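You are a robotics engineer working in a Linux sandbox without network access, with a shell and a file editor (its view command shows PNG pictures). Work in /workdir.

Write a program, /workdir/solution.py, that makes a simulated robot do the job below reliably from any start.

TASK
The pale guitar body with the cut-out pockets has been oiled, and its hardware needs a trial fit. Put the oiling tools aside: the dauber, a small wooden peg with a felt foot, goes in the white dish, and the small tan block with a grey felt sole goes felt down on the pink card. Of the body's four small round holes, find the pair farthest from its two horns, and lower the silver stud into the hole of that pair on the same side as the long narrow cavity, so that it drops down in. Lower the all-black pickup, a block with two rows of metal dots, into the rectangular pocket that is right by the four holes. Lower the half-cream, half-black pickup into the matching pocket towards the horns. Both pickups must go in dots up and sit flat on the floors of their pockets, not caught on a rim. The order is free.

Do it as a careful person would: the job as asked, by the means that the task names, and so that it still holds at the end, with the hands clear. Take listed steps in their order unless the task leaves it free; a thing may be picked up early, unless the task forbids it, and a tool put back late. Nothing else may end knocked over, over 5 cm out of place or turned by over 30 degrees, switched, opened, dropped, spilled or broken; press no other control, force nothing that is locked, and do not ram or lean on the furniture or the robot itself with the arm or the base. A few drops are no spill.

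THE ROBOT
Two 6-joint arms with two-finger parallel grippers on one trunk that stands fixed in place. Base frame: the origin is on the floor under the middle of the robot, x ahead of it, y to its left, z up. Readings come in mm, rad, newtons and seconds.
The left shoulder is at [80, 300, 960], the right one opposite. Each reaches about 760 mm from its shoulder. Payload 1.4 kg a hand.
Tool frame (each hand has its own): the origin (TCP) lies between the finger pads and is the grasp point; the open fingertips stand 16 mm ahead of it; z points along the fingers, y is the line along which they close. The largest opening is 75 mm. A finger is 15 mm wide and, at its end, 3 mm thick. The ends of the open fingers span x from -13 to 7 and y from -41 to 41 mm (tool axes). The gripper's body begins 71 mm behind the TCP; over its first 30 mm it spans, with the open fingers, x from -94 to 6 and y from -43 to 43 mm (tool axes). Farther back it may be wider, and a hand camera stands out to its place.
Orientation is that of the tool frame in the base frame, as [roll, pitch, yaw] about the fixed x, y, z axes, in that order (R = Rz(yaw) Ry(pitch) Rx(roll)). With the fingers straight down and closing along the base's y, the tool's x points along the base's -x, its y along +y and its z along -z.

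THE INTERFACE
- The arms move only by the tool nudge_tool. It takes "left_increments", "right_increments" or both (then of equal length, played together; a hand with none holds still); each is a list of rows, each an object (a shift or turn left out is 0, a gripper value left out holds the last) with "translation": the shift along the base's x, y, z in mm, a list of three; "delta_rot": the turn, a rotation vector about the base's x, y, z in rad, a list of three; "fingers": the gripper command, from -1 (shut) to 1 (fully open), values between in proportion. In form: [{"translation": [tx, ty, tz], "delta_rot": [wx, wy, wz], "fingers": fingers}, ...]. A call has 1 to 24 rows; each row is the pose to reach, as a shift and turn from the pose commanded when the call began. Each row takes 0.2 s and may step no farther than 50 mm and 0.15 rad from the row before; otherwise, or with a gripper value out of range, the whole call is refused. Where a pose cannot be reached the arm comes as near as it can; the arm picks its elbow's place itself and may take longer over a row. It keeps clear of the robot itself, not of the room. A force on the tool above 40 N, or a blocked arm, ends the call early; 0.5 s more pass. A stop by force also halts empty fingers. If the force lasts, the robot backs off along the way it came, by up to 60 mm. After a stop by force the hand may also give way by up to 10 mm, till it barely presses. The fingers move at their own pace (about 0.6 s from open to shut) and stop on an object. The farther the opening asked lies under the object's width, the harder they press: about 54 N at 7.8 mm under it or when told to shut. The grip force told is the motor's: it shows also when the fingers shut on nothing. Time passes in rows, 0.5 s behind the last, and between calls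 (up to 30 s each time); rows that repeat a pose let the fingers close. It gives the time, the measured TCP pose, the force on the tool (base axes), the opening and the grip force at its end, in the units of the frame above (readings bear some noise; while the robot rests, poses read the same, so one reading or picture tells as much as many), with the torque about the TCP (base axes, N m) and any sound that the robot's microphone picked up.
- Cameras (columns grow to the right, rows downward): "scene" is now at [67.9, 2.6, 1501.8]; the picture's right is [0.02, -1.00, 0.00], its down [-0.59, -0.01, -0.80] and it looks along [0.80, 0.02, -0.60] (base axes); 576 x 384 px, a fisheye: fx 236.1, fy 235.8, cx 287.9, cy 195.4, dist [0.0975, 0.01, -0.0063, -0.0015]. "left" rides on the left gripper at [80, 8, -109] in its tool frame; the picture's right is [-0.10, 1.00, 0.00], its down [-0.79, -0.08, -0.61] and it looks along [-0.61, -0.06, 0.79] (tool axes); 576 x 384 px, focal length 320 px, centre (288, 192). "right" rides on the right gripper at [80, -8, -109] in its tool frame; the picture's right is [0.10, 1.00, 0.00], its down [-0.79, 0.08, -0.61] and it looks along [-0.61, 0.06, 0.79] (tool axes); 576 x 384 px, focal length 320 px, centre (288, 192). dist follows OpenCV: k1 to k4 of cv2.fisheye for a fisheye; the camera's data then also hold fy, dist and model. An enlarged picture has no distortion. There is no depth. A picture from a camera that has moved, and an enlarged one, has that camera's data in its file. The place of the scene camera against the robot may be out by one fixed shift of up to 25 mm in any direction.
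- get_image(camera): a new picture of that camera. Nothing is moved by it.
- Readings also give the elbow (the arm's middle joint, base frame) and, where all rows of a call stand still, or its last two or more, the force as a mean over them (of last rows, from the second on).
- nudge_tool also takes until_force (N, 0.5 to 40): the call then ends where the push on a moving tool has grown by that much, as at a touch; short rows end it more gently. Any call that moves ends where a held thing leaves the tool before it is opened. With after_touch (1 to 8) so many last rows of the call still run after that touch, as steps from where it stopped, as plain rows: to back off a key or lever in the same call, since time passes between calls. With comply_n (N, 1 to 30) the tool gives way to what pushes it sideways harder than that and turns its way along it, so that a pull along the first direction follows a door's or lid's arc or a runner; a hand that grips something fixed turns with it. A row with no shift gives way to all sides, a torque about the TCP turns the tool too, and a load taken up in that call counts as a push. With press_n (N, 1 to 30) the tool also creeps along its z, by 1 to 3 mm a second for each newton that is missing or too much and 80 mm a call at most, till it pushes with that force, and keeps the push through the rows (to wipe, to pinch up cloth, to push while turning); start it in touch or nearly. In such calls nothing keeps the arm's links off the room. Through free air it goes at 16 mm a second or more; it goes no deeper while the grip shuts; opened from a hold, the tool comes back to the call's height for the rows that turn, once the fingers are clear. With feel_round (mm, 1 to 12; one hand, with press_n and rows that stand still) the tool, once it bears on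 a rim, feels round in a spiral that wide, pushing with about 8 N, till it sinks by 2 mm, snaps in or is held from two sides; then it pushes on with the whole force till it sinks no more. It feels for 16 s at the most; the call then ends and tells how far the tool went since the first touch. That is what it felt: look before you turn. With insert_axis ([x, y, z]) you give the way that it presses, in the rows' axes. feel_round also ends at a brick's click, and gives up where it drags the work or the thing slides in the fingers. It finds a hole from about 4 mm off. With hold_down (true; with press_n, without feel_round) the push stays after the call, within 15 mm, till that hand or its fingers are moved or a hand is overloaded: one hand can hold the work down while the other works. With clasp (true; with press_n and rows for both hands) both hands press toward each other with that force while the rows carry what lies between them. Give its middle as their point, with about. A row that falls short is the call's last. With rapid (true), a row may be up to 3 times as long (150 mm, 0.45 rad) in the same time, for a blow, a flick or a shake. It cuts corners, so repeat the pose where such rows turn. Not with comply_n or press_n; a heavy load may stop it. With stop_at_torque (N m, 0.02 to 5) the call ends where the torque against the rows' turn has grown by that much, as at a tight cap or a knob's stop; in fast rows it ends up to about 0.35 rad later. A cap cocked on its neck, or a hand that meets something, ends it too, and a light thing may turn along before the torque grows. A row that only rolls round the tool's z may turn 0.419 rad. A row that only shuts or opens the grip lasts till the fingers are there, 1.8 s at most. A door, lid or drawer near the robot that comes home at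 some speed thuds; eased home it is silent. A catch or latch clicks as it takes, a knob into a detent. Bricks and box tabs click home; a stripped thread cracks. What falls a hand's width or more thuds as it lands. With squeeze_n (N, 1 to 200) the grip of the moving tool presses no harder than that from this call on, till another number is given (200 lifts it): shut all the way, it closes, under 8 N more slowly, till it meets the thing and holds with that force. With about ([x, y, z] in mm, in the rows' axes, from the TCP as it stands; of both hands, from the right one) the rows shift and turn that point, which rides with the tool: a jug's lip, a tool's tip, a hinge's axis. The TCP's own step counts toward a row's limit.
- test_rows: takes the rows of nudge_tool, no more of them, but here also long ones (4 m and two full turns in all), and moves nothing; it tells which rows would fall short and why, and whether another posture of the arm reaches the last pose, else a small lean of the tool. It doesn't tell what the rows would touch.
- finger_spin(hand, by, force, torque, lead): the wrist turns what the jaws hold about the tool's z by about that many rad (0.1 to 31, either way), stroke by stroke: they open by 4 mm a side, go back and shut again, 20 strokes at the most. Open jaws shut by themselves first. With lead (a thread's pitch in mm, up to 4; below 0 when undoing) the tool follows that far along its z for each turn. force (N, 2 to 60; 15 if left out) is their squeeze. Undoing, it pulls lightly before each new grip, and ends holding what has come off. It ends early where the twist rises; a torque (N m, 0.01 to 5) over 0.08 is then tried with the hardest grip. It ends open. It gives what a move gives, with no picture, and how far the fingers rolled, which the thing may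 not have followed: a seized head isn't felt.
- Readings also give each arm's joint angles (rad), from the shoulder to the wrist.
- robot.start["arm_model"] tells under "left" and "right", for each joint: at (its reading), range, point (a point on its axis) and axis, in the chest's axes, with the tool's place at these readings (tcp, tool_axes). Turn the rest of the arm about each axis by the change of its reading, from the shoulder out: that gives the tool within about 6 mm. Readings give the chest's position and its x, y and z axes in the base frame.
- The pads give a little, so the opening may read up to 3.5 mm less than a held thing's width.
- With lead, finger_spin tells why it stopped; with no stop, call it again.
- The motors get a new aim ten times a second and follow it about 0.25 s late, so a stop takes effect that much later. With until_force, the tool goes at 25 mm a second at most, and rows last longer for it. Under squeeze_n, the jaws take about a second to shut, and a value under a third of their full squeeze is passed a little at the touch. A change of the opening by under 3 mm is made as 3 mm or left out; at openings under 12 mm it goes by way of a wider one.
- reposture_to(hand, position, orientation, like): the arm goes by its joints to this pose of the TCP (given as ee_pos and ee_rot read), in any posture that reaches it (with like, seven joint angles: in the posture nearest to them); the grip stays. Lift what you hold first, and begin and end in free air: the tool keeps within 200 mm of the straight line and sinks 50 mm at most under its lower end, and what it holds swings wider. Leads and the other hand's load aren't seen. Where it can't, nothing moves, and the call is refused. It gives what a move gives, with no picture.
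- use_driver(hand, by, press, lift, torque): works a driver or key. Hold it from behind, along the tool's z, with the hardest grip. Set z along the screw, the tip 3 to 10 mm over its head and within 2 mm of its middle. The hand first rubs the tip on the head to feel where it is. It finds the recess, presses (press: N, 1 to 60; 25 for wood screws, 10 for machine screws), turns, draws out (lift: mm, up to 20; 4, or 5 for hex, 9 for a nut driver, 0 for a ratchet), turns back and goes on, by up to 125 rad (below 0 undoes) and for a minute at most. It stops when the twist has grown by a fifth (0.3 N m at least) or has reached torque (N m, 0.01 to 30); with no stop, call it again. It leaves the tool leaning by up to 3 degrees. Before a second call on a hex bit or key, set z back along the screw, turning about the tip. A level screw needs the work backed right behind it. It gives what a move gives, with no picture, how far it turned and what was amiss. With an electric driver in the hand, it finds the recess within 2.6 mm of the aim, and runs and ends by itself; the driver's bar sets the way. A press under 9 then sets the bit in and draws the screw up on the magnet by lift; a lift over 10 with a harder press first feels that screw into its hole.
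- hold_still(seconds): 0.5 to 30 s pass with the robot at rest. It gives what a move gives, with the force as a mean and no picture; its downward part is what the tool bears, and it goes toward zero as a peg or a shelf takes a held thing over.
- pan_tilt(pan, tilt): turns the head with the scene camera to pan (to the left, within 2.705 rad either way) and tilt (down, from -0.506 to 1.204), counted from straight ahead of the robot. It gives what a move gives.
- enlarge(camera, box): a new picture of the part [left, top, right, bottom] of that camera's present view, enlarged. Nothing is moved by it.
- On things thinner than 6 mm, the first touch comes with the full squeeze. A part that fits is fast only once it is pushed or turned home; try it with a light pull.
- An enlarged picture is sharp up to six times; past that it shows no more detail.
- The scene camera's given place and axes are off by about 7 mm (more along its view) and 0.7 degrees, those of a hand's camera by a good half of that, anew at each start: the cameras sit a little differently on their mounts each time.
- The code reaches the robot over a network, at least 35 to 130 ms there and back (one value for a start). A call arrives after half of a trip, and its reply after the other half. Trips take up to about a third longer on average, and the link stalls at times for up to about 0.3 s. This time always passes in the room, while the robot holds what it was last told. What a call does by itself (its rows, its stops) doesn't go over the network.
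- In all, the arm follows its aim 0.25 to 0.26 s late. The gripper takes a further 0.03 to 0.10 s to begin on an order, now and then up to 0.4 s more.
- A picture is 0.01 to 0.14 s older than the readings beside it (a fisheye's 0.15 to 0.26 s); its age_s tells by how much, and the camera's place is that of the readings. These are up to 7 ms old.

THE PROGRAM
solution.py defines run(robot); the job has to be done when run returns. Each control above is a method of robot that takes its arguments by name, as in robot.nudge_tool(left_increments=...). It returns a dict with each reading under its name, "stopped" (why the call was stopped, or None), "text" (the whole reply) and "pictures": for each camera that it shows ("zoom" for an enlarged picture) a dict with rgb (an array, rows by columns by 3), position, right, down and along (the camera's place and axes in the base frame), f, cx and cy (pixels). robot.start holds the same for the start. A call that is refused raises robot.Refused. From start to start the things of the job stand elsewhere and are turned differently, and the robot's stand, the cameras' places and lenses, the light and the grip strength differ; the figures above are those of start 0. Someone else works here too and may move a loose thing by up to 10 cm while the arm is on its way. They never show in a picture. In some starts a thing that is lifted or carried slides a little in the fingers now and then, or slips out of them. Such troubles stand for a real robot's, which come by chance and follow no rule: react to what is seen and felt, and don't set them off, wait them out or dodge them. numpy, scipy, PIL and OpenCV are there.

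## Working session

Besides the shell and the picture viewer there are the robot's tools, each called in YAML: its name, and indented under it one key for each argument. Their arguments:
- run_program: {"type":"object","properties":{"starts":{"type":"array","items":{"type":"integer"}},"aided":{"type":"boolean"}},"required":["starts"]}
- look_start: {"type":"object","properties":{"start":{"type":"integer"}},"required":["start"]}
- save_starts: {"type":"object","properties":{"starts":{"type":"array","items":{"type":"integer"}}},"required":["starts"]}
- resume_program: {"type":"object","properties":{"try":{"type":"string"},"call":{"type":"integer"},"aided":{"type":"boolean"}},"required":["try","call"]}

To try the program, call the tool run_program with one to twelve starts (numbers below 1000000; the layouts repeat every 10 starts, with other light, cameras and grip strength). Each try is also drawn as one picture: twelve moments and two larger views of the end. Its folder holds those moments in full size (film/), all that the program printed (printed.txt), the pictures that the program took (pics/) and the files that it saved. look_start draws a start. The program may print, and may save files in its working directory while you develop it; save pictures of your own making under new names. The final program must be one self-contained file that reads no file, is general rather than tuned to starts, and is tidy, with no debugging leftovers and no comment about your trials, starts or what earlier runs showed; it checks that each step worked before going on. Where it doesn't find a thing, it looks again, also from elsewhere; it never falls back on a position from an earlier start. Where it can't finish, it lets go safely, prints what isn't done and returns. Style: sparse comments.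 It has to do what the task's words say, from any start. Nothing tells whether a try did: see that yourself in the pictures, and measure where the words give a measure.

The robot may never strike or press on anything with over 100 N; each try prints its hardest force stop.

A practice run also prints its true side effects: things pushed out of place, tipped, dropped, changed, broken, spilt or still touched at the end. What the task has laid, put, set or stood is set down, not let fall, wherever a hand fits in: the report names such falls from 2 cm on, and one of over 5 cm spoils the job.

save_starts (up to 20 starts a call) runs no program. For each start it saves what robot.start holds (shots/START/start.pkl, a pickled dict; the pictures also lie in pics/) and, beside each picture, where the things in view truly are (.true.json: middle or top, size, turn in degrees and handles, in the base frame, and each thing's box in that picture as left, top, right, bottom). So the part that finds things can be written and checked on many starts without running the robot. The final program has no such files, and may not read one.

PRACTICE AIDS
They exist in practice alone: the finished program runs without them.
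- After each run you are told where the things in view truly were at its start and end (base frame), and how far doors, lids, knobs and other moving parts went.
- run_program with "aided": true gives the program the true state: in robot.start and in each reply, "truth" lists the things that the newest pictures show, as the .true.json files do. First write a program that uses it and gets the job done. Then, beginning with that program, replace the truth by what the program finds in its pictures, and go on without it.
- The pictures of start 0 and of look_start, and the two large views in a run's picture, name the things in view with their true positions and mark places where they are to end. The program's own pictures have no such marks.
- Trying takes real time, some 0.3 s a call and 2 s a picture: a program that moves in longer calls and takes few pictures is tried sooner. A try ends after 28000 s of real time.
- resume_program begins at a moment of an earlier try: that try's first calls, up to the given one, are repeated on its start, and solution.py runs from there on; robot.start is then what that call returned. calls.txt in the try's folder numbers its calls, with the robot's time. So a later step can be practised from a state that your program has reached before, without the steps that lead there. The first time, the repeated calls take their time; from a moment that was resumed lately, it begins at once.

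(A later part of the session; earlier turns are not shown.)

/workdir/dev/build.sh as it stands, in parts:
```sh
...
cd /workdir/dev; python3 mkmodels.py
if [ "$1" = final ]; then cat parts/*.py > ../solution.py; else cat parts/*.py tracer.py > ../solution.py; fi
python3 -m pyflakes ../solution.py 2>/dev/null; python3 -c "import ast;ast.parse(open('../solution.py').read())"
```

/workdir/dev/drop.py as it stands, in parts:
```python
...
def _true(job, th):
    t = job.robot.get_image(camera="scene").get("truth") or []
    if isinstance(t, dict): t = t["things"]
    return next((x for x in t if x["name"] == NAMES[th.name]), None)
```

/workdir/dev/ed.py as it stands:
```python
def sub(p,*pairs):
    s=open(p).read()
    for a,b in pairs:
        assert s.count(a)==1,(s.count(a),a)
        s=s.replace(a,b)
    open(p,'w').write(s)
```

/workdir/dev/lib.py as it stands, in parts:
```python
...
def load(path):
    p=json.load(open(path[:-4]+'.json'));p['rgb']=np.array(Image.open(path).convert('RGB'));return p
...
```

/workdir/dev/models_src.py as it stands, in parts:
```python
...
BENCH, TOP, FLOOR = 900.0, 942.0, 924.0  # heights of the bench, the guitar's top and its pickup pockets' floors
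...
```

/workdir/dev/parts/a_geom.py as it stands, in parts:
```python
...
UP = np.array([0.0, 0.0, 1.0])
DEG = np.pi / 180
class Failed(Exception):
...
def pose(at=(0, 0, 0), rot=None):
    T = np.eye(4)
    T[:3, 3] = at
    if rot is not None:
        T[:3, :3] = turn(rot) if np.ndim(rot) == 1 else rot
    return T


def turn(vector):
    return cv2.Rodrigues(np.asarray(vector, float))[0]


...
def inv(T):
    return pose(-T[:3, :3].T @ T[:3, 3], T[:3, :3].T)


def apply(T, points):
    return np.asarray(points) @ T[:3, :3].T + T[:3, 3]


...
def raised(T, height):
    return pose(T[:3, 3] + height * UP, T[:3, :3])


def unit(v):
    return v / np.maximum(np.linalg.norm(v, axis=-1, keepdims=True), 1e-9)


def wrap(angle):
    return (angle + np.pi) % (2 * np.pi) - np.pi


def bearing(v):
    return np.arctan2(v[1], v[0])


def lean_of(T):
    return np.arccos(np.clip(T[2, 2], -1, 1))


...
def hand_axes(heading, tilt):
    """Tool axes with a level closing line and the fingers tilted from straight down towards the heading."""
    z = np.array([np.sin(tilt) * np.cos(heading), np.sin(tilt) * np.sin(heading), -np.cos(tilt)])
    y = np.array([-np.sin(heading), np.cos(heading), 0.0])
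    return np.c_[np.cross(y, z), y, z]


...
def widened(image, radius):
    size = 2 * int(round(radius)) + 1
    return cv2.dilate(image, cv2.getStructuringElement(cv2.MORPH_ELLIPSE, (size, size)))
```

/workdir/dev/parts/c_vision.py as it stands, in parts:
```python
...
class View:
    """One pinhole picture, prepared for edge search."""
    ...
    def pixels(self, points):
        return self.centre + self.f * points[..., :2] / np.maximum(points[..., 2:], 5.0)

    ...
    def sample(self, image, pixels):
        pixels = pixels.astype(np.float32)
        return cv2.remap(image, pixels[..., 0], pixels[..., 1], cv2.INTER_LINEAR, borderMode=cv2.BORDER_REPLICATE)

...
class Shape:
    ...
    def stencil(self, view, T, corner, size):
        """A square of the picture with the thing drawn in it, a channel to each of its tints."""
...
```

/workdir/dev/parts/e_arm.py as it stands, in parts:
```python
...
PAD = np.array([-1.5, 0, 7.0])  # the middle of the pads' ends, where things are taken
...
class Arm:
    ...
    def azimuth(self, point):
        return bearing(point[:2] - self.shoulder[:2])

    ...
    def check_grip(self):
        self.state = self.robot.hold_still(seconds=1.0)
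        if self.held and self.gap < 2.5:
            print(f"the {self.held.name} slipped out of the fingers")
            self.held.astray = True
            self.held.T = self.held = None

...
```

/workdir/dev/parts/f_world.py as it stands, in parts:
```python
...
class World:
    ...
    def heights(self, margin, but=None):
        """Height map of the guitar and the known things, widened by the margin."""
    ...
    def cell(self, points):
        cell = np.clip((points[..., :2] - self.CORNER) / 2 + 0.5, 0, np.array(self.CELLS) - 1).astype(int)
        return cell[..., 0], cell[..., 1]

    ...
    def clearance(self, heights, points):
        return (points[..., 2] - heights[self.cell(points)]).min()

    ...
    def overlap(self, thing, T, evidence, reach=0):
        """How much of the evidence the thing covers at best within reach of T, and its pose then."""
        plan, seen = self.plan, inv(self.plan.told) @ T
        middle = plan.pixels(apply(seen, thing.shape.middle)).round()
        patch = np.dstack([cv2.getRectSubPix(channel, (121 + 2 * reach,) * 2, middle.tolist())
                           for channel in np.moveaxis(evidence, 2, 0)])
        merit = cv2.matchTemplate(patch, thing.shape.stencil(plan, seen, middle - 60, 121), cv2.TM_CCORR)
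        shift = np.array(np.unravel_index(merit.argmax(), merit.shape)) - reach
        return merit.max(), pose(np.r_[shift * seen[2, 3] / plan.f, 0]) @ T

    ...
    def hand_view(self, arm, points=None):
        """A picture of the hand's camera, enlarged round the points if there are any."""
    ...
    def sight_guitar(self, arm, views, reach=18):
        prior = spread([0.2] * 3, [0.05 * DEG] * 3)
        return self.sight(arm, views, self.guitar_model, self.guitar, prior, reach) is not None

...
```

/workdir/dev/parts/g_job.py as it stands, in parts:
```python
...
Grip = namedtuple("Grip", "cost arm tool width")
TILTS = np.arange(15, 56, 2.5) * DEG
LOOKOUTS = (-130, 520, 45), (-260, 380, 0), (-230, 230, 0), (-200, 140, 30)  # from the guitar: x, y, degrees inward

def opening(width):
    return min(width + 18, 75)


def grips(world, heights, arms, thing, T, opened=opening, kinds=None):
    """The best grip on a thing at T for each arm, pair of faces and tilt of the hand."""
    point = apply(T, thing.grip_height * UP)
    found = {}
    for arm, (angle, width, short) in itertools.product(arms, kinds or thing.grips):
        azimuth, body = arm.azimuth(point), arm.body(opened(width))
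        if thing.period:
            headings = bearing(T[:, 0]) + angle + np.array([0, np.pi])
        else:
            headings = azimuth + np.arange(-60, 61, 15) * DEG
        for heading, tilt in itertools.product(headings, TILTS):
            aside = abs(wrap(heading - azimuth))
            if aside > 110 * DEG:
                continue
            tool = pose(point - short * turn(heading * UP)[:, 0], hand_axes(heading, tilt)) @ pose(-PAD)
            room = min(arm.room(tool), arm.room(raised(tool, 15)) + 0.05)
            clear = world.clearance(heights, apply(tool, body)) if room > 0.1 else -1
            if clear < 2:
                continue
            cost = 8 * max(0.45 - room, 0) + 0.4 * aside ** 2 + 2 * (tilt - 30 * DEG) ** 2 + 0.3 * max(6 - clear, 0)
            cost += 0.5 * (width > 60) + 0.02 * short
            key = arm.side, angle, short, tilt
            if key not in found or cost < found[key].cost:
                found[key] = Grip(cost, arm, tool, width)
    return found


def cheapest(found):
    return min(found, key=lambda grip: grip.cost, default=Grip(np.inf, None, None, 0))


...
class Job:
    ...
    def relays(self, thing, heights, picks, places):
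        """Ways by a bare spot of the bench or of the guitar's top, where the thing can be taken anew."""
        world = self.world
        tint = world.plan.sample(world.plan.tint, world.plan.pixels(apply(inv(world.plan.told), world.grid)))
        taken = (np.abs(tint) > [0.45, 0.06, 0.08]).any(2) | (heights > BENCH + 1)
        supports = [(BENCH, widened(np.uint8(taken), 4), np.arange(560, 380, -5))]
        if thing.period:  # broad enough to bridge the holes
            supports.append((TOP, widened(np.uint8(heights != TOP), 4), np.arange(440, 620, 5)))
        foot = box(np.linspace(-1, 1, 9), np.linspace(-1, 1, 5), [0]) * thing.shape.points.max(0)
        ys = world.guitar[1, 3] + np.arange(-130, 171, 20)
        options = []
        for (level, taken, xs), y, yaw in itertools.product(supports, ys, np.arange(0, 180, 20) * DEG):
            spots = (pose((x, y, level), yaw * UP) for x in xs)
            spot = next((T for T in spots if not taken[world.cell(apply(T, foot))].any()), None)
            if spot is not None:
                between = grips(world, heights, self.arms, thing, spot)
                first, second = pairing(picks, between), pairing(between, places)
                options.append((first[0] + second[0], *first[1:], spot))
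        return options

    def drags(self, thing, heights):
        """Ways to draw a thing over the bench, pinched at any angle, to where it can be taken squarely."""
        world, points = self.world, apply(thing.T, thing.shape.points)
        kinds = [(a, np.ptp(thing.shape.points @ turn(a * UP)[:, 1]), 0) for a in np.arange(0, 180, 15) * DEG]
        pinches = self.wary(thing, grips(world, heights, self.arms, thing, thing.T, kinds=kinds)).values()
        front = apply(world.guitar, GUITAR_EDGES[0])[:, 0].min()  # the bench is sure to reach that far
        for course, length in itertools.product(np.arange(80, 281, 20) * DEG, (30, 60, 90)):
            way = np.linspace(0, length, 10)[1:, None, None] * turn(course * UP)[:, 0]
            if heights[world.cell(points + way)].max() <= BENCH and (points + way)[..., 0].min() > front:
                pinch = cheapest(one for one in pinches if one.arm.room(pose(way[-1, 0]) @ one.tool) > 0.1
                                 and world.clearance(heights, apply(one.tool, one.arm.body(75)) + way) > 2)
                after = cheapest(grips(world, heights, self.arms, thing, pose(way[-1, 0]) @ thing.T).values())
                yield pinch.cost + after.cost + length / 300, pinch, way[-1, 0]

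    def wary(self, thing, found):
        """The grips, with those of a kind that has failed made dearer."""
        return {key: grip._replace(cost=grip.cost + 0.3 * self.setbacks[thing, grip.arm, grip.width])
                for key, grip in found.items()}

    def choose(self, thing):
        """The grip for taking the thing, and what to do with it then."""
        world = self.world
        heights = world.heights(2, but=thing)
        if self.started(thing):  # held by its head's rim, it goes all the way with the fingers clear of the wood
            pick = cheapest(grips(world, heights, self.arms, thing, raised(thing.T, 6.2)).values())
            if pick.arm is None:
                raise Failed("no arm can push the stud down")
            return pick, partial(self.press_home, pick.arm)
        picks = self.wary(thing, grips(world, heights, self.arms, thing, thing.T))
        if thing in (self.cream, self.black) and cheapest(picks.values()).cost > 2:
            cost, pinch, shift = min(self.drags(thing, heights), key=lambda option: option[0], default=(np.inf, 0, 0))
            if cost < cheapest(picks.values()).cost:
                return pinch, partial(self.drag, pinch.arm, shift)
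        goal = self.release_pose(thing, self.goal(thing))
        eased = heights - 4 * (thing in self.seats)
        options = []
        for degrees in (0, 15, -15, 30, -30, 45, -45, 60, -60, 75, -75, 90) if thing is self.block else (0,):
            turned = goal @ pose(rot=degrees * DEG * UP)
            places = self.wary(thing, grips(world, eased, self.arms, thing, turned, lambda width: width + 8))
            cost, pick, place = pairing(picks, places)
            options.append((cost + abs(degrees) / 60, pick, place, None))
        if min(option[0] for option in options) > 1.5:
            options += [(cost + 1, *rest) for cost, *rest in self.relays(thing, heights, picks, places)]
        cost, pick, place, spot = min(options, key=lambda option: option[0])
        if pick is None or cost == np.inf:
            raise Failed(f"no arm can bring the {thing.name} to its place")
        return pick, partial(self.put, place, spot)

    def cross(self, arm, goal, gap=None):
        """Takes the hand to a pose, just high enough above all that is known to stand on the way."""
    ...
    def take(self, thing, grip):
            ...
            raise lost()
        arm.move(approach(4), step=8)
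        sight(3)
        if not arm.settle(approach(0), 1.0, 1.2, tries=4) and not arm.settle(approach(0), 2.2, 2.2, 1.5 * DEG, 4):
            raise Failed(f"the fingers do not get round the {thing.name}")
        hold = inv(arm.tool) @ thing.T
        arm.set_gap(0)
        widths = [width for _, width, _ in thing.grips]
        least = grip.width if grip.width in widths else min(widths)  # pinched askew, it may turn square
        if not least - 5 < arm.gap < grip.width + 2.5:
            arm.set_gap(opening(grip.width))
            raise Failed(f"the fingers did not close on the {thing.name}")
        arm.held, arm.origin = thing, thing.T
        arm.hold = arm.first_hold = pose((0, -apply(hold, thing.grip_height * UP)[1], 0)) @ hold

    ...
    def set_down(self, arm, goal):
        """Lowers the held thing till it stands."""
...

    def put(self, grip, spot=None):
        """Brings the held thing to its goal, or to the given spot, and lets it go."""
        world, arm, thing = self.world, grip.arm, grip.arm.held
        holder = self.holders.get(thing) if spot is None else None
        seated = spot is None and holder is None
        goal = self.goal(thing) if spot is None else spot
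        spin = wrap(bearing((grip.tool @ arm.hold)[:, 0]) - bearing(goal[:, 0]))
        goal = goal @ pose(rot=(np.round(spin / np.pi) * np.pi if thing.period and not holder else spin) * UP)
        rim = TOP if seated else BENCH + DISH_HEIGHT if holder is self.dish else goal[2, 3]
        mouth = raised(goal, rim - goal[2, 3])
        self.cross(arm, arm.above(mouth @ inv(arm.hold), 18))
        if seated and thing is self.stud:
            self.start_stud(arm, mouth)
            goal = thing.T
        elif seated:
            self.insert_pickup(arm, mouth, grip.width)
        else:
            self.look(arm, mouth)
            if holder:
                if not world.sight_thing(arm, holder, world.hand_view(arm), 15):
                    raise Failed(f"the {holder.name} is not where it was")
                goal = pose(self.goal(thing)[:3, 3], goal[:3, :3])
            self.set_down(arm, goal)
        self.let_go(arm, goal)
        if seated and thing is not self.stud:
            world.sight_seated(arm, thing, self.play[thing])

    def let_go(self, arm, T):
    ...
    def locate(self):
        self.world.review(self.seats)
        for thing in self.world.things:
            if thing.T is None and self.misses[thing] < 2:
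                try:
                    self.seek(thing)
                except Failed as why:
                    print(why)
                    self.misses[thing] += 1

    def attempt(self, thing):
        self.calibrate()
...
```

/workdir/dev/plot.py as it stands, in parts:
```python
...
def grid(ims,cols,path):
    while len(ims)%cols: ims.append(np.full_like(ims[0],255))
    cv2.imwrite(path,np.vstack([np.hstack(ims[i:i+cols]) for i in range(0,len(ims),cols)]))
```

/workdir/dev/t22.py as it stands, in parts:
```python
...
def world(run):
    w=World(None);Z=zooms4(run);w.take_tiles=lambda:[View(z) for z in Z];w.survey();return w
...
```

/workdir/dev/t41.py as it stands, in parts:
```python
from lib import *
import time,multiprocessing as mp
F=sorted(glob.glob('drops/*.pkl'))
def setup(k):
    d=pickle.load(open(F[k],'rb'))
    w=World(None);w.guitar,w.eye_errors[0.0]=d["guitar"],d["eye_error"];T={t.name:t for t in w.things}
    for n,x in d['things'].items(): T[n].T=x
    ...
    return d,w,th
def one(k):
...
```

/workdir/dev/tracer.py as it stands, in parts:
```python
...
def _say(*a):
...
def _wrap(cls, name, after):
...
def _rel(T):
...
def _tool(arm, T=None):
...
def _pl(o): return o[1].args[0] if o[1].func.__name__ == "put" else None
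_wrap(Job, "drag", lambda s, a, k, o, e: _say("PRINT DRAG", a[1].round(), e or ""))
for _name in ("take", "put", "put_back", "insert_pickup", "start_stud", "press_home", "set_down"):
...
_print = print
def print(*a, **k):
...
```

```bash
cd /workdir/dev; python3 - <<'E'
from ed import sub
sub('parts/f_world.py',
('''        middle = plan.pixels(apply(seen, thing.shape.middle)).round()
        patch = np.dstack([cv2.getRectSubPix(channel, (121 + 2 * reach,) * 2, middle.tolist())
                           for channel in np.moveaxis(evidence, 2, 0)])
        merit = cv2.matchTemplate(patch, thing.shape.stencil(plan, seen, middle - 60, 121), cv2.TM_CCORR)
''','''        corner = plan.pixels(apply(seen, thing.shape.middle)).round() - 60
        patch = plan.sample(evidence, corner - reach + np.indices((121 + 2 * reach,) * 2).T)
        merit = cv2.matchTemplate(patch, thing.shape.stencil(plan, seen, corner, 121), cv2.TM_CCORR)
'''))
sub('parts/g_job.py',
('''def grips(world, heights''','''def strain(world, heights, arm, tool, body):
    """What it costs to have the hand there, for want of reach or of clearance."""
    room = min(arm.room(tool), arm.room(raised(tool, 15)) + 0.05)
    clear = world.clearance(heights, apply(tool, body)) if room > 0.1 else -1
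    return 8 * max(0.45 - room, 0) + 0.3 * max(6 - clear, 0) if clear >= 2 else np.inf


def grips(world, heights'''),
('''            room = min(arm.room(tool), arm.room(raised(tool, 15)) + 0.05)
            clear = world.clearance(heights, apply(tool, body)) if room > 0.1 else -1
            if clear < 2:
                continue
            cost = 8 * max(0.45 - room, 0) + 0.4 * aside ** 2 + 2 * (tilt - 30 * DEG) ** 2 + 0.3 * max(6 - clear, 0)
            cost += 0.5 * (width > 60) + 0.02 * short
            key = arm.side, angle, short, tilt
            if key not in found or cost < found[key].cost:
                found[key] = Grip(cost, arm, tool, width)
    return found
''','''            cost = strain(world, heights, arm, tool, body) + 0.4 * aside ** 2 + 2 * (tilt - 30 * DEG) ** 2
            cost += 0.5 * (width > 60) + 0.02 * short
            key = arm.side, angle, short, tilt
            if cost < found.get(key, NO_GRIP).cost:
                found[key] = Grip(cost, arm, tool, width)
    return found


def pinches(world, heights, arm, thing):
    """Grips on a tipped thing that close along one of its own axes."""
    if thing.period:
        point, axes = thing.shape.middle, zip(thing.T[:3, :3].T, np.ptp(thing.shape.points, axis=0))
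    else:
        point, axes = thing.grip_height * UP, [(unit(np.cross(thing.T[:3, 2], UP)), thing.grips[0][1])]
    for (axis, width), sign, tilt, rise in itertools.product(axes, (1, -1), SWINGS, (0, 4)):
        if abs(axis[2]) < 0.6:
            level = hand_axes(bearing(sign * axis) - np.pi / 2, tilt)
            rolled = turn(np.arcsin(sign * axis[2]) * np.cross(level[:, 1], UP)) @ level
            tool = pose(apply(thing.T, point) + rise * UP, rolled) @ pose(-PAD)
            cost = strain(world, heights, arm, tool, arm.body(opening(width))) + 0.5 * tilt ** 2 + 0.05 * rise
            if cost < np.inf:
                yield Grip(cost, arm, tool, width)


def stands(world, heights, arm):
    """For each tilt of the hand, heading outward or sideways, the pose over bare bench that strains it least."""
    bare = (widened(world.taken(heights), 20) == 0) & (np.abs(world.grid - arm.shoulder - [420, 0, 0]) < 150).all(2)
    spots, body = world.grid[::12, ::12][bare[::12, ::12]], arm.body(75)
    for tilt, asides in itertools.product(SWINGS, ((0,), (-90, -65, 65, 90))) if len(spots) else ():
        tools = [pose(spot + 35 * UP, hand_axes(arm.azimuth(spot) + aside * DEG, tilt)) @ pose(-PAD)
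                 for spot in spots for aside in asides]
        yield min(tools, key=lambda tool: strain(world, heights + 20 * (heights > BENCH), arm, tool, body))


def rightings(world, heights, arm, thing):
    """Ways to set a tipped thing down so that it settles upright, or else so that it can be righted from there."""
    size = thing.shape.points.max(0)
    limits = 0.7 * np.arctan2(2 * size[1], size[2]), 17 * DEG, 17 * DEG
    for pick, stand in itertools.product(pinches(world, heights, arm, thing), stands(world, heights, arm)):
        T = stand @ inv(pick.tool) @ thing.T
        quarters = round(lean_of(T) / (90 * DEG))
        askew = abs(lean_of(T) - quarters * 90 * DEG) / limits[quarters]
        if askew < 1:
            place = raised(stand, BENCH - apply(T, thing.shape.points)[:, 2].min())
            hinge = T[:3, 0] if thing.period else stand[:3, 1]
            aside = 1 - abs(hinge @ turn(arm.azimuth(T[:3, 3]) * UP)[:, 0])
            cost = pick.cost + strain(world, heights, arm, place, arm.body(pick.width + 12)) + 2 * askew
            yield cost + 5 * quarters + 2 * aside * (quarters > 0), pick, place
'''),
('default=Grip(np.inf, None, None, 0))','default=NO_GRIP)'),
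('''TILTS = np.arange(15, 56, 2.5) * DEG
''','''NO_GRIP = Grip(np.inf, None, None, 0)
TILTS, SWINGS = np.arange(15, 56, 2.5) * DEG, np.arange(-60, 61, 5) * DEG
'''),
('''        tint = world.plan.sample(world.plan.tint, world.plan.pixels(apply(inv(world.plan.told), world.grid)))
        taken = (np.abs(tint) > [0.45, 0.06, 0.08]).any(2) | (heights > BENCH + 1)
        supports = [(BENCH, widened(np.uint8(taken), 4), np.arange(560, 380, -5))]
''','''        supports = [(BENCH, widened(world.taken(heights), 4), np.arange(560, 380, -5))]
'''),
('''        pinches = self.wary(thing, grips(world, heights, self.arms, thing, thing.T, kinds=kinds)).values()
''','''        picks = self.wary(thing, grips(world, heights, self.arms, thing, thing.T, kinds=kinds)).values()
'''),
('pinch = cheapest(one for one in pinches if','pinch = cheapest(one for one in picks if'),
('''        picks = self.wary(thing, grips(world, heights, self.arms, thing, thing.T))
        if thing in''','''        if thing.astray and lean_of(thing.T) > 8 * DEG:
            options = [(cost + 0.5 * self.setbacks[thing, arm, pick.width], pick, place)
                       for arm in self.arms for cost, pick, place in rightings(world, heights, arm, thing)]
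            cost, pick, place = min(options, key=lambda option: option[0], default=(np.inf, None, None))
            if cost == np.inf:
                raise Failed(f"no arm can right the {thing.name}")
            return pick, partial(self.lay, pick.arm, place)
        picks = self.wary(thing, grips(world, heights, self.arms, thing, thing.T))
        if thing in'''),
('else min(widths)  # pinched','else min(grip.width, *widths)  # pinched'),
('pose((0, -apply(hold, thing.grip_height * UP)[1], 0)) @ hold','pose((0, -apply(hold @ relative, PAD)[1], 0)) @ hold'),
('''    def put(self, grip, spot=None):''','''    def lay(self, arm, place):
        """Turns the held thing with the hand, sets it on the bench and lets it settle there."""
        self.cross(arm, raised(place, 25))
        arm.check_grip()
        if arm.held:
            self.world.sight_guitar(arm, [self.world.hand_view(arm)])
            self.set_down(arm, place @ arm.hold)
            self.let_go(arm, None)

    def put(self, grip, spot=None):'''),
('''                    self.misses[thing] += 1
''','''                    self.misses[thing] += 1
                    thing.astray = bool(thing.grips)
'''))
E
cat > t42.py <<'E'
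from t41 import *
class A(Arm):
    def __init__(s,side):
        s.side=side;s.sign=1 if side=='left' else -1;s.shoulder=np.array([60.,300*s.sign,960]);s.error=np.zeros(23)
        st=pickle.load(open(sorted(glob.glob('/workdir/shots/*/start.pkl'))[0],'rb'));s.state=st
        s.lens=View(st['pictures'][side]);s.mount=inv(s.reading)@s.lens.told
def desc(T,arm): return 'at %s aside %.0f tilt %.0f room %.2f'%(apply(T,PAD).round(),wrap(bearing(T[:,1])-np.pi/2-arm.azimuth(T[:3,3]))/DEG,np.arcsin(np.cross(T[:3,1],UP)@T[:3,2])/DEG,arm.room(T))
R=pickle.load(open('t41.pkl','rb'))
def plan(k):
    cv2.setNumThreads(1);d,w,th=setup(k);th.T=R[k][0];arms=[A('left'),A('right')];out=''
    for step in range(4):
        t0=time.time();H=w.heights(2,but=th)
        o=[x for a in arms for x in rightings(w,H,a,th)]
        c,p,pl=min(o,key=lambda x:x[0],default=(np.inf,0,0))
        out+='%2d %s lean %3.0f '%(k,th.name[:6],lean_of(th.T)/DEG)
        if c==np.inf: return out+'NONE %d'%sum(len(list(pinches(w,H,a,th))) for a in arms)
        T=pl@inv(p.tool)@th.T
        out+='cost %.1f %s w%.0f pick %s -> %s lean %.0f %.0fs\n'%(c,p.arm.side[0],p.width,desc(p.tool,p.arm),desc(pl,p.arm),lean_of(T)/DEG,time.time()-t0)
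        q=round(lean_of(T)/(90*DEG))
        if q==0: return out[:-1]
        goal=q*90*DEG if th.period else 96*DEG if th.name=='dauber' else 86*DEG
        T=pose(rot=unit(np.cross(UP,T[:3,2]))*(goal-lean_of(T))+1e-9)@pose(rot=T[:3,:3]);T[:3,3]=apply(pl@inv(p.tool)@th.T,th.shape.middle)-T[:3,:3]@th.shape.middle
        th.T=raised(T,BENCH-apply(T,th.shape.points)[:,2].min())
    return out
if __name__=='__main__':
    for r in mp.Pool(2).map(plan,[k for k,r in enumerate(R) if r[0] is not None and lean_of(r[0])>8*DEG],1): print(r)
E
time python3 t42.py 2>&1 | tail -40
```

```text
 2 black  lean  89 cost 5.1 l w17 pick at [556. 203. 920.] aside 34 tilt 25 room 0.56 -> at [488. 220. 918.] aside 0 tilt 20 room 0.97 lean 90 8s
 2 black  lean  90 cost 1.6 l w66 pick at [488. 220. 922.] aside -90 tilt -10 room 0.60 -> at [488. 220. 917.] aside 0 tilt 50 room 0.77 lean 30 9s
 4 dauber lean 100 NONE 0
 5 felt b lean  91 cost 0.5 l w60 pick at [479. 288. 920.] aside 34 tilt 50 room 0.80 -> at [440. 220. 917.] aside 90 tilt -40 room 0.65 lean 1 8s
 7 black  lean  85 cost 1.5 l w66 pick at [521. 161. 923.] aside -63 tilt 30 room 0.69 -> at [440. 220. 916.] aside 90 tilt -30 room 0.78 lean 25 8s
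 8 stud lean  86 NONE 0
13 dauber lean  98 NONE 0
14 felt b lean 179 cost 7.7 l w60 pick at [549. 304. 921.] aside 13 tilt 55 room 0.92 -> at [488. 244. 921.] aside 90 tilt -25 room 0.51 lean 99 6s
14 felt b lean  90 cost 5.0 l w60 pick at [487. 240. 920.] aside 91 tilt -0 room 0.52 -> at [488. 244. 920.] aside 90 tilt 0 room 0.53 lean 90 7s
14 felt b lean  90 cost 5.0 l w60 pick at [488. 244. 920.] aside 90 tilt 0 room 0.53 -> at [488. 244. 920.] aside 90 tilt 0 room 0.53 lean 90 7s
14 felt b lean  90 cost 5.0 l w60 pick at [488. 244. 920.] aside 90 tilt 0 room 0.53 -> at [488. 244. 920.] aside 90 tilt 0 room 0.53 lean 90 7s

19 black  lean 175 cost 6.1 l w66 pick at [485. 209. 919.] aside 37 tilt 50 room 0.81 -> at [440. 292. 917.] aside -89 tilt -40 room 0.70 lean 88 8s
19 black  lean  90 cost 1.6 l w66 pick at [440. 296. 921.] aside 89 tilt -10 room 0.63 -> at [440. 292. 917.] aside -66 tilt 50 room 0.49 lean 30 11s
25 stud lean  81 NONE 0
26 dauber lean  62 NONE 0
28 black  lean 179 cost 8.0 l w66 pick at [524. 197. 914.] aside -101 tilt -25 room 0.48 -> at [440. 172. 920.] aside -66 tilt 50 room 0.49 lean 104 9s
28 black  lean  90 cost 2.0 l w66 pick at [440. 168. 917.] aside -65 tilt -5 room 0.66 -> at [440. 172. 916.] aside 0 tilt 50 room 0.63 lean 35 10s
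30 felt b lean 162 cost 7.7 l w60 pick at [570. 305. 931.] aside -54 tilt 51 room 0.65 -> at [464. 436. 922.] aside -90 tilt -25 room 0.56 lean 103 9s
30 felt b lean  90 cost 0.9 l w60 pick at [462. 439. 920.] aside 89 tilt -20 room 0.66 -> at [464. 436. 921.] aside 0 tilt 55 room 0.64 lean 15 10s
31 black  lean  91 cost 5.4 l w17 pick at [564. 388. 917.] aside -67 tilt 45 room 0.47 -> at [464. 436. 917.] aside 0 tilt 45 room 0.83 lean 90 8s
31 black  lean  90 cost 1.6 l w66 pick at [464. 436. 921.] aside 90 tilt -10 room 0.60 -> at [464. 436. 917.] aside -66 tilt 50 room 0.50 lean 30 9s
real	1m38.218s
user	2m53.887s
sys	0m0.816s
```

```bash
cd /workdir/dev; python3 - <<'E'
from ed import sub
sub('parts/g_job.py',
('''    if thing.period:
        point, axes = thing.shape.middle, zip(thing.T[:3, :3].T, np.ptp(thing.shape.points, axis=0))
    else:
        point, axes = thing.grip_height * UP, [(unit(np.cross(thing.T[:3, 2], UP)), thing.grips[0][1])]
    for (axis, width), sign, tilt, rise in itertools.product(axes, (1, -1), SWINGS, (0, 4)):
''','''    shape, axes = thing.shape, thing.T[:3, :3].T
    if thing.period:
        lines = [(shape.middle, *line) for line in zip(axes, np.ptp(shape.points, axis=0))]
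    else:
        lines = [(solid.mean(0), unit(np.cross(axes[2], UP)), np.ptp(solid[:, 0])) for solid, _, _ in shape.solids]
    for (point, axis, width), sign, tilt, rise in itertools.product(lines, (1, -1), SWINGS, (0, 3, 6)):
'''),
('''    spots, body = world.grid[::12, ::12][bare[::12, ::12]], arm.body(75)
    for tilt, asides in itertools.product(SWINGS, ((0,), (-90, -65, 65, 90))) if len(spots) else ():
        tools = [pose(spot + 35 * UP, hand_axes(arm.azimuth(spot) + aside * DEG, tilt)) @ pose(-PAD)
                 for spot in spots for aside in asides]
        yield min(tools, key=lambda tool: strain(world, heights + 20 * (heights > BENCH), arm, tool, body))
''','''    spots, body = world.grid[::12, ::12][bare[::12, ::12]], arm.body(75)
    space = 2 * cv2.distanceTransform(np.uint8(heights <= BENCH + 3), cv2.DIST_L2, 3)
    heights = heights + 20 * (heights > BENCH + 3)

    def cost(tool):
        return strain(world, heights, arm, tool, body) - min(space[world.cell(tool[:, 3])], 130) / 100
    for tilt, asides in itertools.product(SWINGS, ((0,), (-90, -65, 65, 90))) if len(spots) else ():
        yield min((pose(spot + 35 * UP, hand_axes(arm.azimuth(spot) + aside * DEG, tilt)) @ pose(-PAD)
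                   for spot in spots for aside in asides), key=cost)
'''))
E
time python3 t42.py 2>&1 | tail -40 | cut -c1-170
```

```text
 2 black  lean  89 cost 5.1 l w17 pick at [556. 203. 920.] aside 34 tilt 25 room 0.56 -> at [488. 244. 918.] aside 0 tilt 20 room 0.99 lean 90 5s
 2 black  lean  90 cost 1.6 l w66 pick at [488. 244. 924.] aside -90 tilt -15 room 0.63 -> at [488. 244. 917.] aside -66 tilt 50 room 0.50 lean 25 7s
 4 dauber lean 100 NONE 0
 5 felt b lean  91 cost 0.5 l w60 pick at [479. 288. 920.] aside 34 tilt 50 room 0.80 -> at [440. 220. 917.] aside 90 tilt -40 room 0.65 lean 1 6s
 7 black  lean  85 cost 1.4 l w66 pick at [521. 161. 925.] aside -63 tilt 30 room 0.68 -> at [440. 196. 915.] aside 90 tilt -35 room 0.77 lean 20 5s
 8 stud lean  86 NONE 0
13 dauber lean  98 NONE 0
14 felt b lean 179 cost 7.8 l w60 pick at [549. 304. 923.] aside 13 tilt 55 room 0.93 -> at [488. 244. 922.] aside 90 tilt -25 room 0.50 lean 99 4s
14 felt b lean  90 cost 5.0 l w60 pick at [487. 238. 920.] aside 91 tilt -0 room 0.51 -> at [488. 244. 920.] aside 90 tilt 0 room 0.53 lean 90 5s
14 felt b lean  90 cost 3.2 l w60 pick at [488. 244. 926.] aside -90 tilt -0 room 0.53 -> at [488. 244. 928.] aside 0 tilt 55 room 0.68 lean 35 6s
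19 black  lean 175 cost 5.9 l w66 pick at [485. 209. 921.] aside 37 tilt 50 room 0.81 -> at [440. 316. 917.] aside 89 tilt -40 room 0.70 lean 88 5s
19 black  lean  90 cost 1.6 l w66 pick at [440. 310. 923.] aside -89 tilt -15 room 0.67 -> at [560. 412. 917.] aside 0 tilt 50 room 1.11 lean 25 9s
25 stud lean  81 cost 7.4 r w9 pick at [ 645. -256.  951.] aside -4 tilt 45 room 0.65 -> at [ 488. -428.  917.] aside 66 tilt 25 room 0.77 lean 101 4s
25 stud lean  86 cost 7.3 r w13 pick at [ 504. -411.  913.] aside 63 tilt 10 room 0.48 -> at [ 488. -332.  912.] aside 65 tilt 5 room 0.65 lean 91 5s
25 stud lean  86 cost 6.7 r w13 pick at [ 488. -332.  913.] aside 65 tilt 0 room 0.58 -> at [ 488. -332.  912.] aside -90 tilt -5 room 0.56 lean 91 5s
25 stud lean  86 cost 1.6 r w6 pick at [ 488. -326.  912.] aside -91 tilt -30 room 0.63 -> at [ 488. -428.  929.] aside 0 tilt 55 room 0.74 lean 1 5s
26 dauber lean  62 NONE 0
28 black  lean 179 cost 7.5 l w66 pick at [524. 197. 916.] aside -101 tilt -25 room 0.48 -> at [440. 268. 920.] aside -66 tilt 50 room 0.49 lean 104 4s
28 black  lean  90 cost 1.8 l w66 pick at [442. 263. 920.] aside -64 tilt -5 room 0.81 -> at [440. 268. 918.] aside 0 tilt 50 room 0.56 lean 35 8s
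30 felt b lean 162 cost 7.6 l w60 pick at [570. 305. 930.] aside -54 tilt 51 room 0.65 -> at [464. 436. 922.] aside 90 tilt -25 room 0.57 lean 103 4s
30 felt b lean  90 cost 0.9 l w60 pick at [466. 434. 920.] aside -89 tilt -20 room 0.64 -> at [464. 436. 921.] aside 0 tilt 55 room 0.64 lean 15 8s
31 black  lean  91 cost 5.4 l w17 pick at [564. 388. 917.] aside -67 tilt 45 room 0.47 -> at [464. 436. 917.] aside 0 tilt 45 room 0.83 lean 90 6s
31 black  lean  90 cost 1.6 l w66 pick at [464. 436. 923.] aside 90 tilt -15 room 0.63 -> at [464. 436. 917.] aside 0 tilt 50 room 0.73 lean 25 7s
real	1m8.747s
user	2m9.054s
sys	0m0.807s
```

```bash
cd /workdir/dev; python3 - <<'E'
from ed import sub
sub('parts/g_job.py',
('''    if thing.period:
        lines = [(shape.middle, *line) for line in zip(axes, np.ptp(shape.points, axis=0))]
    else:
        lines = [(solid.mean(0), unit(np.cross(axes[2], UP)), np.ptp(solid[:, 0])) for solid, _, _ in shape.solids]
''','''    lines = [(shape.middle, *line) for line in zip(axes, np.ptp(shape.points, axis=0))]
    if not thing.period:
        lines[:2] = [(solid.mean(0), unit(np.cross(axes[2], UP)), np.ptp(solid[:, 0])) for solid, _, _ in shape.solids]
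'''),
("hinge = T[:3, 0] if thing.period else stand[:3, 1]","hinge = T[:3, 0] if thing.period else np.cross(T[:3, 2], UP)"))
sub('tracer.py',
('''_wrap(Job, "drag",''','''_wrap(World, "search_fallen", lambda s, a, k, o, e: _say("PRINT FALLEN", a[0].name[:6], a[0].T is not None and _rel(a[0].T), a[0].astray, e or ""))
_wrap(Job, "lay", lambda s, a, k, o, e: _say("PRINT LAY", _tool(a[0], a[1]), e or ""))
_wrap(Job, "drag",'''))
E
cat > exp26.py <<'E'
WHICH = {"felt block", "cream and black pickup", "black pickup"}
_init = Job.__init__
def init(self, robot):
    _init(self, robot); self.order.remove(self.stud)
Job.__init__ = init
_choose = Job.choose
def choose(self, th):
    if th.astray or _drops[th]:
        t = _true(self, th)
        m = apply(th.T, th.shape.middle) - self.world.guitar[:3, 3] * [1, 1, 0]
        g = self.robot.get_image(camera="scene").get("truth") or []
        g = next((x for x in (g["things"] if isinstance(g, dict) else g) if x["name"] == "guitar body"), None)
        if t and g: _say("PRINT TRUE", th.name[:6], "tilt", t["tilt"], "est %.0f" % (lean_of(th.T) / DEG), "err", m + np.array(g["centre"]) * [1, 1, 0] - t["centre"])
        _print(th.name[:5], t and t["tilt"], end="; ")
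    return _choose(self, th)
Job.choose = choose
def print(*a, **k): _say("PRINT", *a)
E
cat summ.py; cat parts/*.py tracer.py drop.py exp26.py > ../solution.py; awk 'length>120' parts/*.py
```

```text
import sys,glob,re
for d in sorted(sum((glob.glob(f'/workdir/runs/{a}*') for a in sys.argv[1:]),[])):
    t=open(d+'/trace.txt').read().split('\n')
    print('==',d.split('/')[-1])
    out=[];hov=0
    for l in t:
        if l.startswith('choose'):
            m=re.match(r"choose (\S+).*?\('(\w)\w+', '([^']*)'.*?tilt ([\d.]+)",l)
            out.append('\n  '+(f"{m[1]} {m[2]} [{m[3]}] t{m[4]}"+('' if l.endswith('False)') else ' RELAY') if m else l))
        elif l.startswith('PRINT'): out.append('<'+l[6:]+'>')
        elif l.startswith('PRESS'): out.append('P'+re.match(r'PRESS \[ *([\d.]+)',l)[1].rstrip('.')+('!' if 'stopped' in l else ''))
        elif l.startswith('SWING'): out.append('W'+l.split()[-1])
        elif l.startswith('HOVER'): out.append('H' if 'True' in l else 'h')
        elif l.startswith('seated'): out.append('S'+(re.search(r'(\[[^\]]*\]) yaw \S+ (lean \S+)',l).expand(r'\1\2') if 'yaw' in l else 'x'))
    print(' '.join(out).lstrip('\n'))
```

run_program:
  starts: [201]
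  aided: true

```text
start 201: the program ran to its end; ended at 1033 s after 689 calls; force stops 0; side effects: none; picture: runs/058_start201/film.png
truly, at the start (base frame, mm): bridge stud middle [550.0, -250.0, 918.0], turned -90.0 degrees; lower tailpiece hole top [522.0, 28.0, 916.0], turned -15.0 degrees; felt oil dauber middle [564.0, -163.0, 943.0], turned -90.0 degrees; felt waxing block middle [530.0, 140.0, 958.0], turned -90.0 degrees; build card middle [460.0, 447.0, 901.0], turned 138.0 degrees; black pickup middle [567.0, 328.0, 910.0], turned -121.0 degrees; bridge pickup pocket top [563.0, -55.0, 924.0], turned -90.0 degrees; cream striped pickup middle [460.0, -270.0, 910.0], turned -90.0 degrees; neck pickup pocket top [564.0, -153.0, 924.0], turned -90.0 degrees; tool drawer middle [600.0, 370.0, 740.0], slid to 0.0 (shut 0.0, open 360.0); hardware drawer middle [600.0, -410.0, 740.0], slid to 0.0 (shut 0.0, open 360.0); guitar body middle [569.0, -56.0, 921.0], turned -90.0 degrees; drilled stud holder middle [705.0, -400.0, 911.0], turned -108.0 degrees; clamp drawer middle [600.0, -20.0, 740.0], slid to 0.0 (shut 0.0, open 360.0)
truly, at the end (base frame, mm): bridge stud middle [550.0, -250.0, 918.0], turned -90.0 degrees; lower tailpiece hole top [522.0, 28.0, 916.0], turned -15.0 degrees; felt oil dauber middle [502.0, -420.0, 936.0], turned -120.0 degrees; white oil dish middle [501.0, -419.0, 918.0], turned 48.0 degrees; felt waxing block middle [460.0, 447.0, 918.0], turned -42.0 degrees; build card middle [460.0, 448.0, 901.0], turned 138.0 degrees; black pickup middle [564.0, -56.0, 934.0], turned -89.0 degrees; bridge pickup pocket top [563.0, -55.0, 924.0], turned -90.0 degrees; cream striped pickup middle [567.0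, -154.0, 934.0], turned -89.0 degrees; neck pickup pocket top [564.0, -153.0, 924.0], turned -90.0 degrees
truly, parts that move: tool drawer slides from 0 (shut) to 360 (open) mm: 0 at the start, 0 to 0 on the way, 0 at the end; hardware drawer slides from 0 (shut) to 360 (open) mm: 0 at the start, 0 to 0 on the way, 0 at the end; clamp drawer slides from 0 (shut) to 360 (open) mm: 0 at the start, 0 to 0 on the way, 0 at the end; maple board middle fret slides from 0 (shut) to 2 (open) mm: 0 at the start, 0 to 0 on the way, 0 at the end; rosewood board middle fret slides from 0 (shut) to 2 (open) mm: 0 at the start, 0 to 0 on the way, 0 at the end; bench scale tare button slides from 0 (shut) to 2 (open) mm: -0 at the start, -0 to -0 on the way, -0 at the end
felt  180; felt  90; felt  0; cream 180; cream 90; cream 0; black 90; black 90; black 0; black 0;
```

```bash
cd /workdir/dev; python3 summ.py 058 | sed 's/  */ /g; s/ slipped out of the fingers/ SLIP/g'
```

```text
== 058_start201
 dauber r [0.0 0.0] t30.0 
 felt l [0.0 0.1] t30.0 <the felt block is not where it was> 
 felt l [0.4 0.4] t32.5 <DROP> <the felt block SLIP> <FALLEN felt b [-65.1 312.3 -9.4] yaw 119.3 lean 178.2 True > 
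 felt l [0.5 0.0] t45.0 <LAY [-128.7 361.1 -15.5] head -91.7 tilt 45.0 roll 0.0 > <FALLEN felt b [-126.2 352.4 -21.9] yaw 178.2 lean 90.2 True > 
 felt l [0.1 0.0] t30.0 <LAY [ 34.4 506.1 -19.4] head 13.5 tilt 50.0 roll 0.0 > <FALLEN felt b [ 37.5 507.8 -42. ] yaw 104.0 lean 0.0 False > 
 felt l [0.6 0.7] t37.5 
 cream r [0.0 0.0] t30.0 <DROP> <the cream and black pickup SLIP> <FALLEN cream [ -89.8 -211.2 -23.4] yaw 39.1 lean 179.7 True > 
 cream r [1.4 0.0] t45.0 <LAY [-133.6 -279.7 -17.4] head 81.1 tilt 40.0 roll -0.0 > <FALLEN cream [-134.2 -281.9 -24.8] yaw 171.7 lean 90.0 True > 
 cream r [0.3 0.0] t15.0 <LAY [-136.6 -240.6 -22.1] head 63.3 tilt 50.0 roll 0.0 > <FALLEN cream [-128.2 -227.8 -42. ] yaw -27.5 lean 0.0 False > 
 cream r [0.4 0.3] t30.0 H S[ -4.3 -97.3 -16.4]lean 0.8 
 black l [0.1 0.3] t30.0 RELAY <DROP> <the black pickup SLIP> <FALLEN black [-78.3 290.2 -24.9] yaw 41.5 lean 89.9 True > 
 black l [0.0 0.0] t10.0 <LAY [-131.5 341.2 -18.2] head -5.3 tilt 10.0 roll 0.0 > <FALLEN black [-127.6 349.6 -24.8] yaw -5.0 lean 90.1 True > 
 black l [0.3 0.0] t15.0 <LAY [-14.9 364.1 -22.1] head -1.4 tilt 50.0 roll 0.0 > <FALLEN black [ 4.9 365.9 -42. ] yaw 87.7 lean 0.0 False > 
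 black l [0.5 0.5] t30.0 RELAY 
 black r [0.2 0.2] t42.5 H S[ -4.7 1. -18.1]lean 0.8 <Everything is in place.>
```

View /workdir/runs/058_start201/film.png

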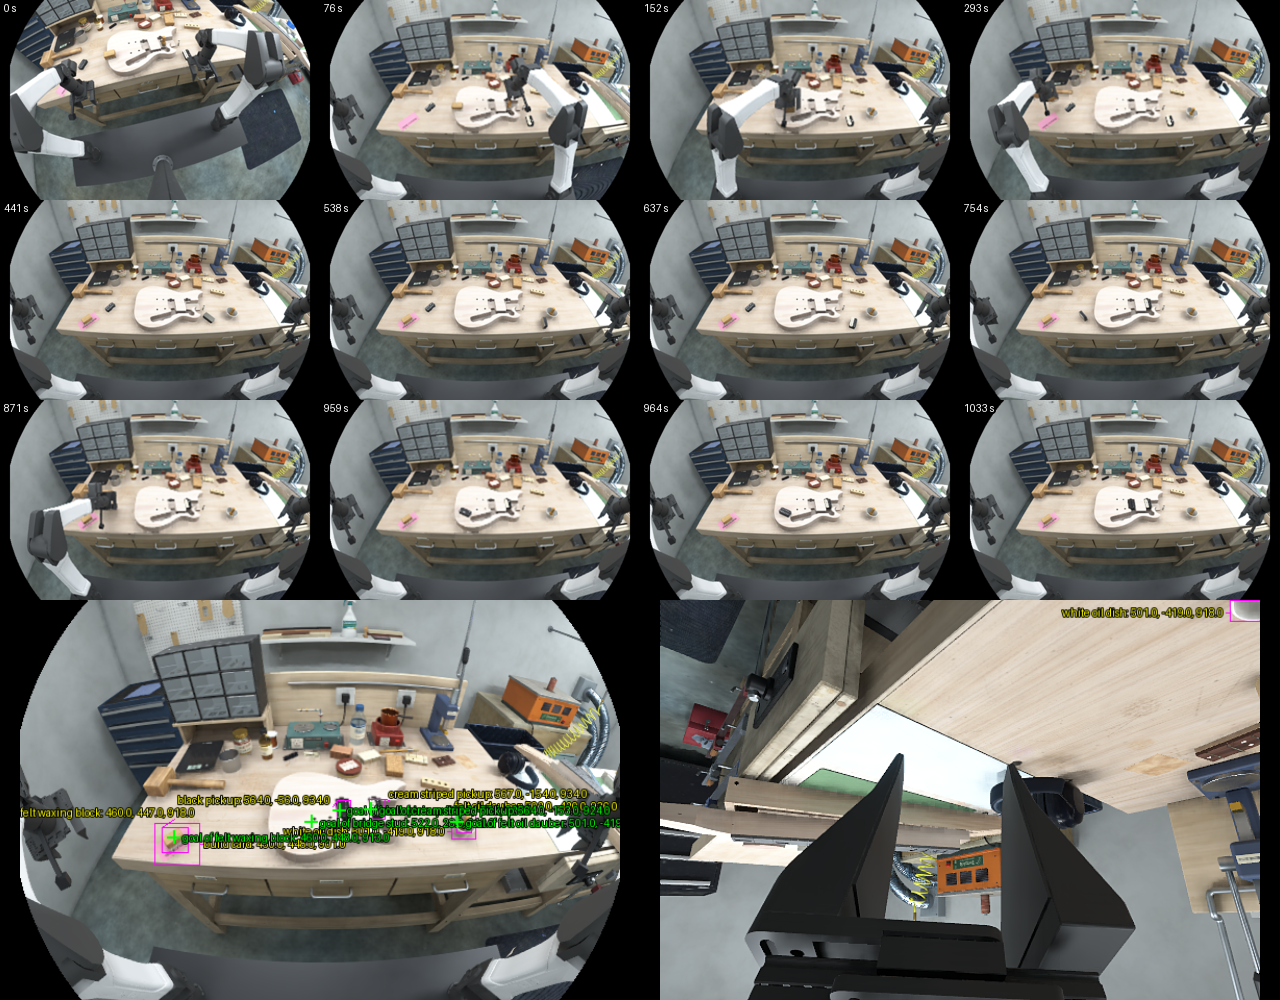

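```bash
cd /workdir/dev; ls ../runs | tail -3; cat parts/*.py tracer.py drop.py exp26.py | diff -q - ../solution.py && echo "solution = exp26 build"; cp -r parts parts_old_11
```

```text
057_start104
057_start99
058_start201
solution = exp26 build
```

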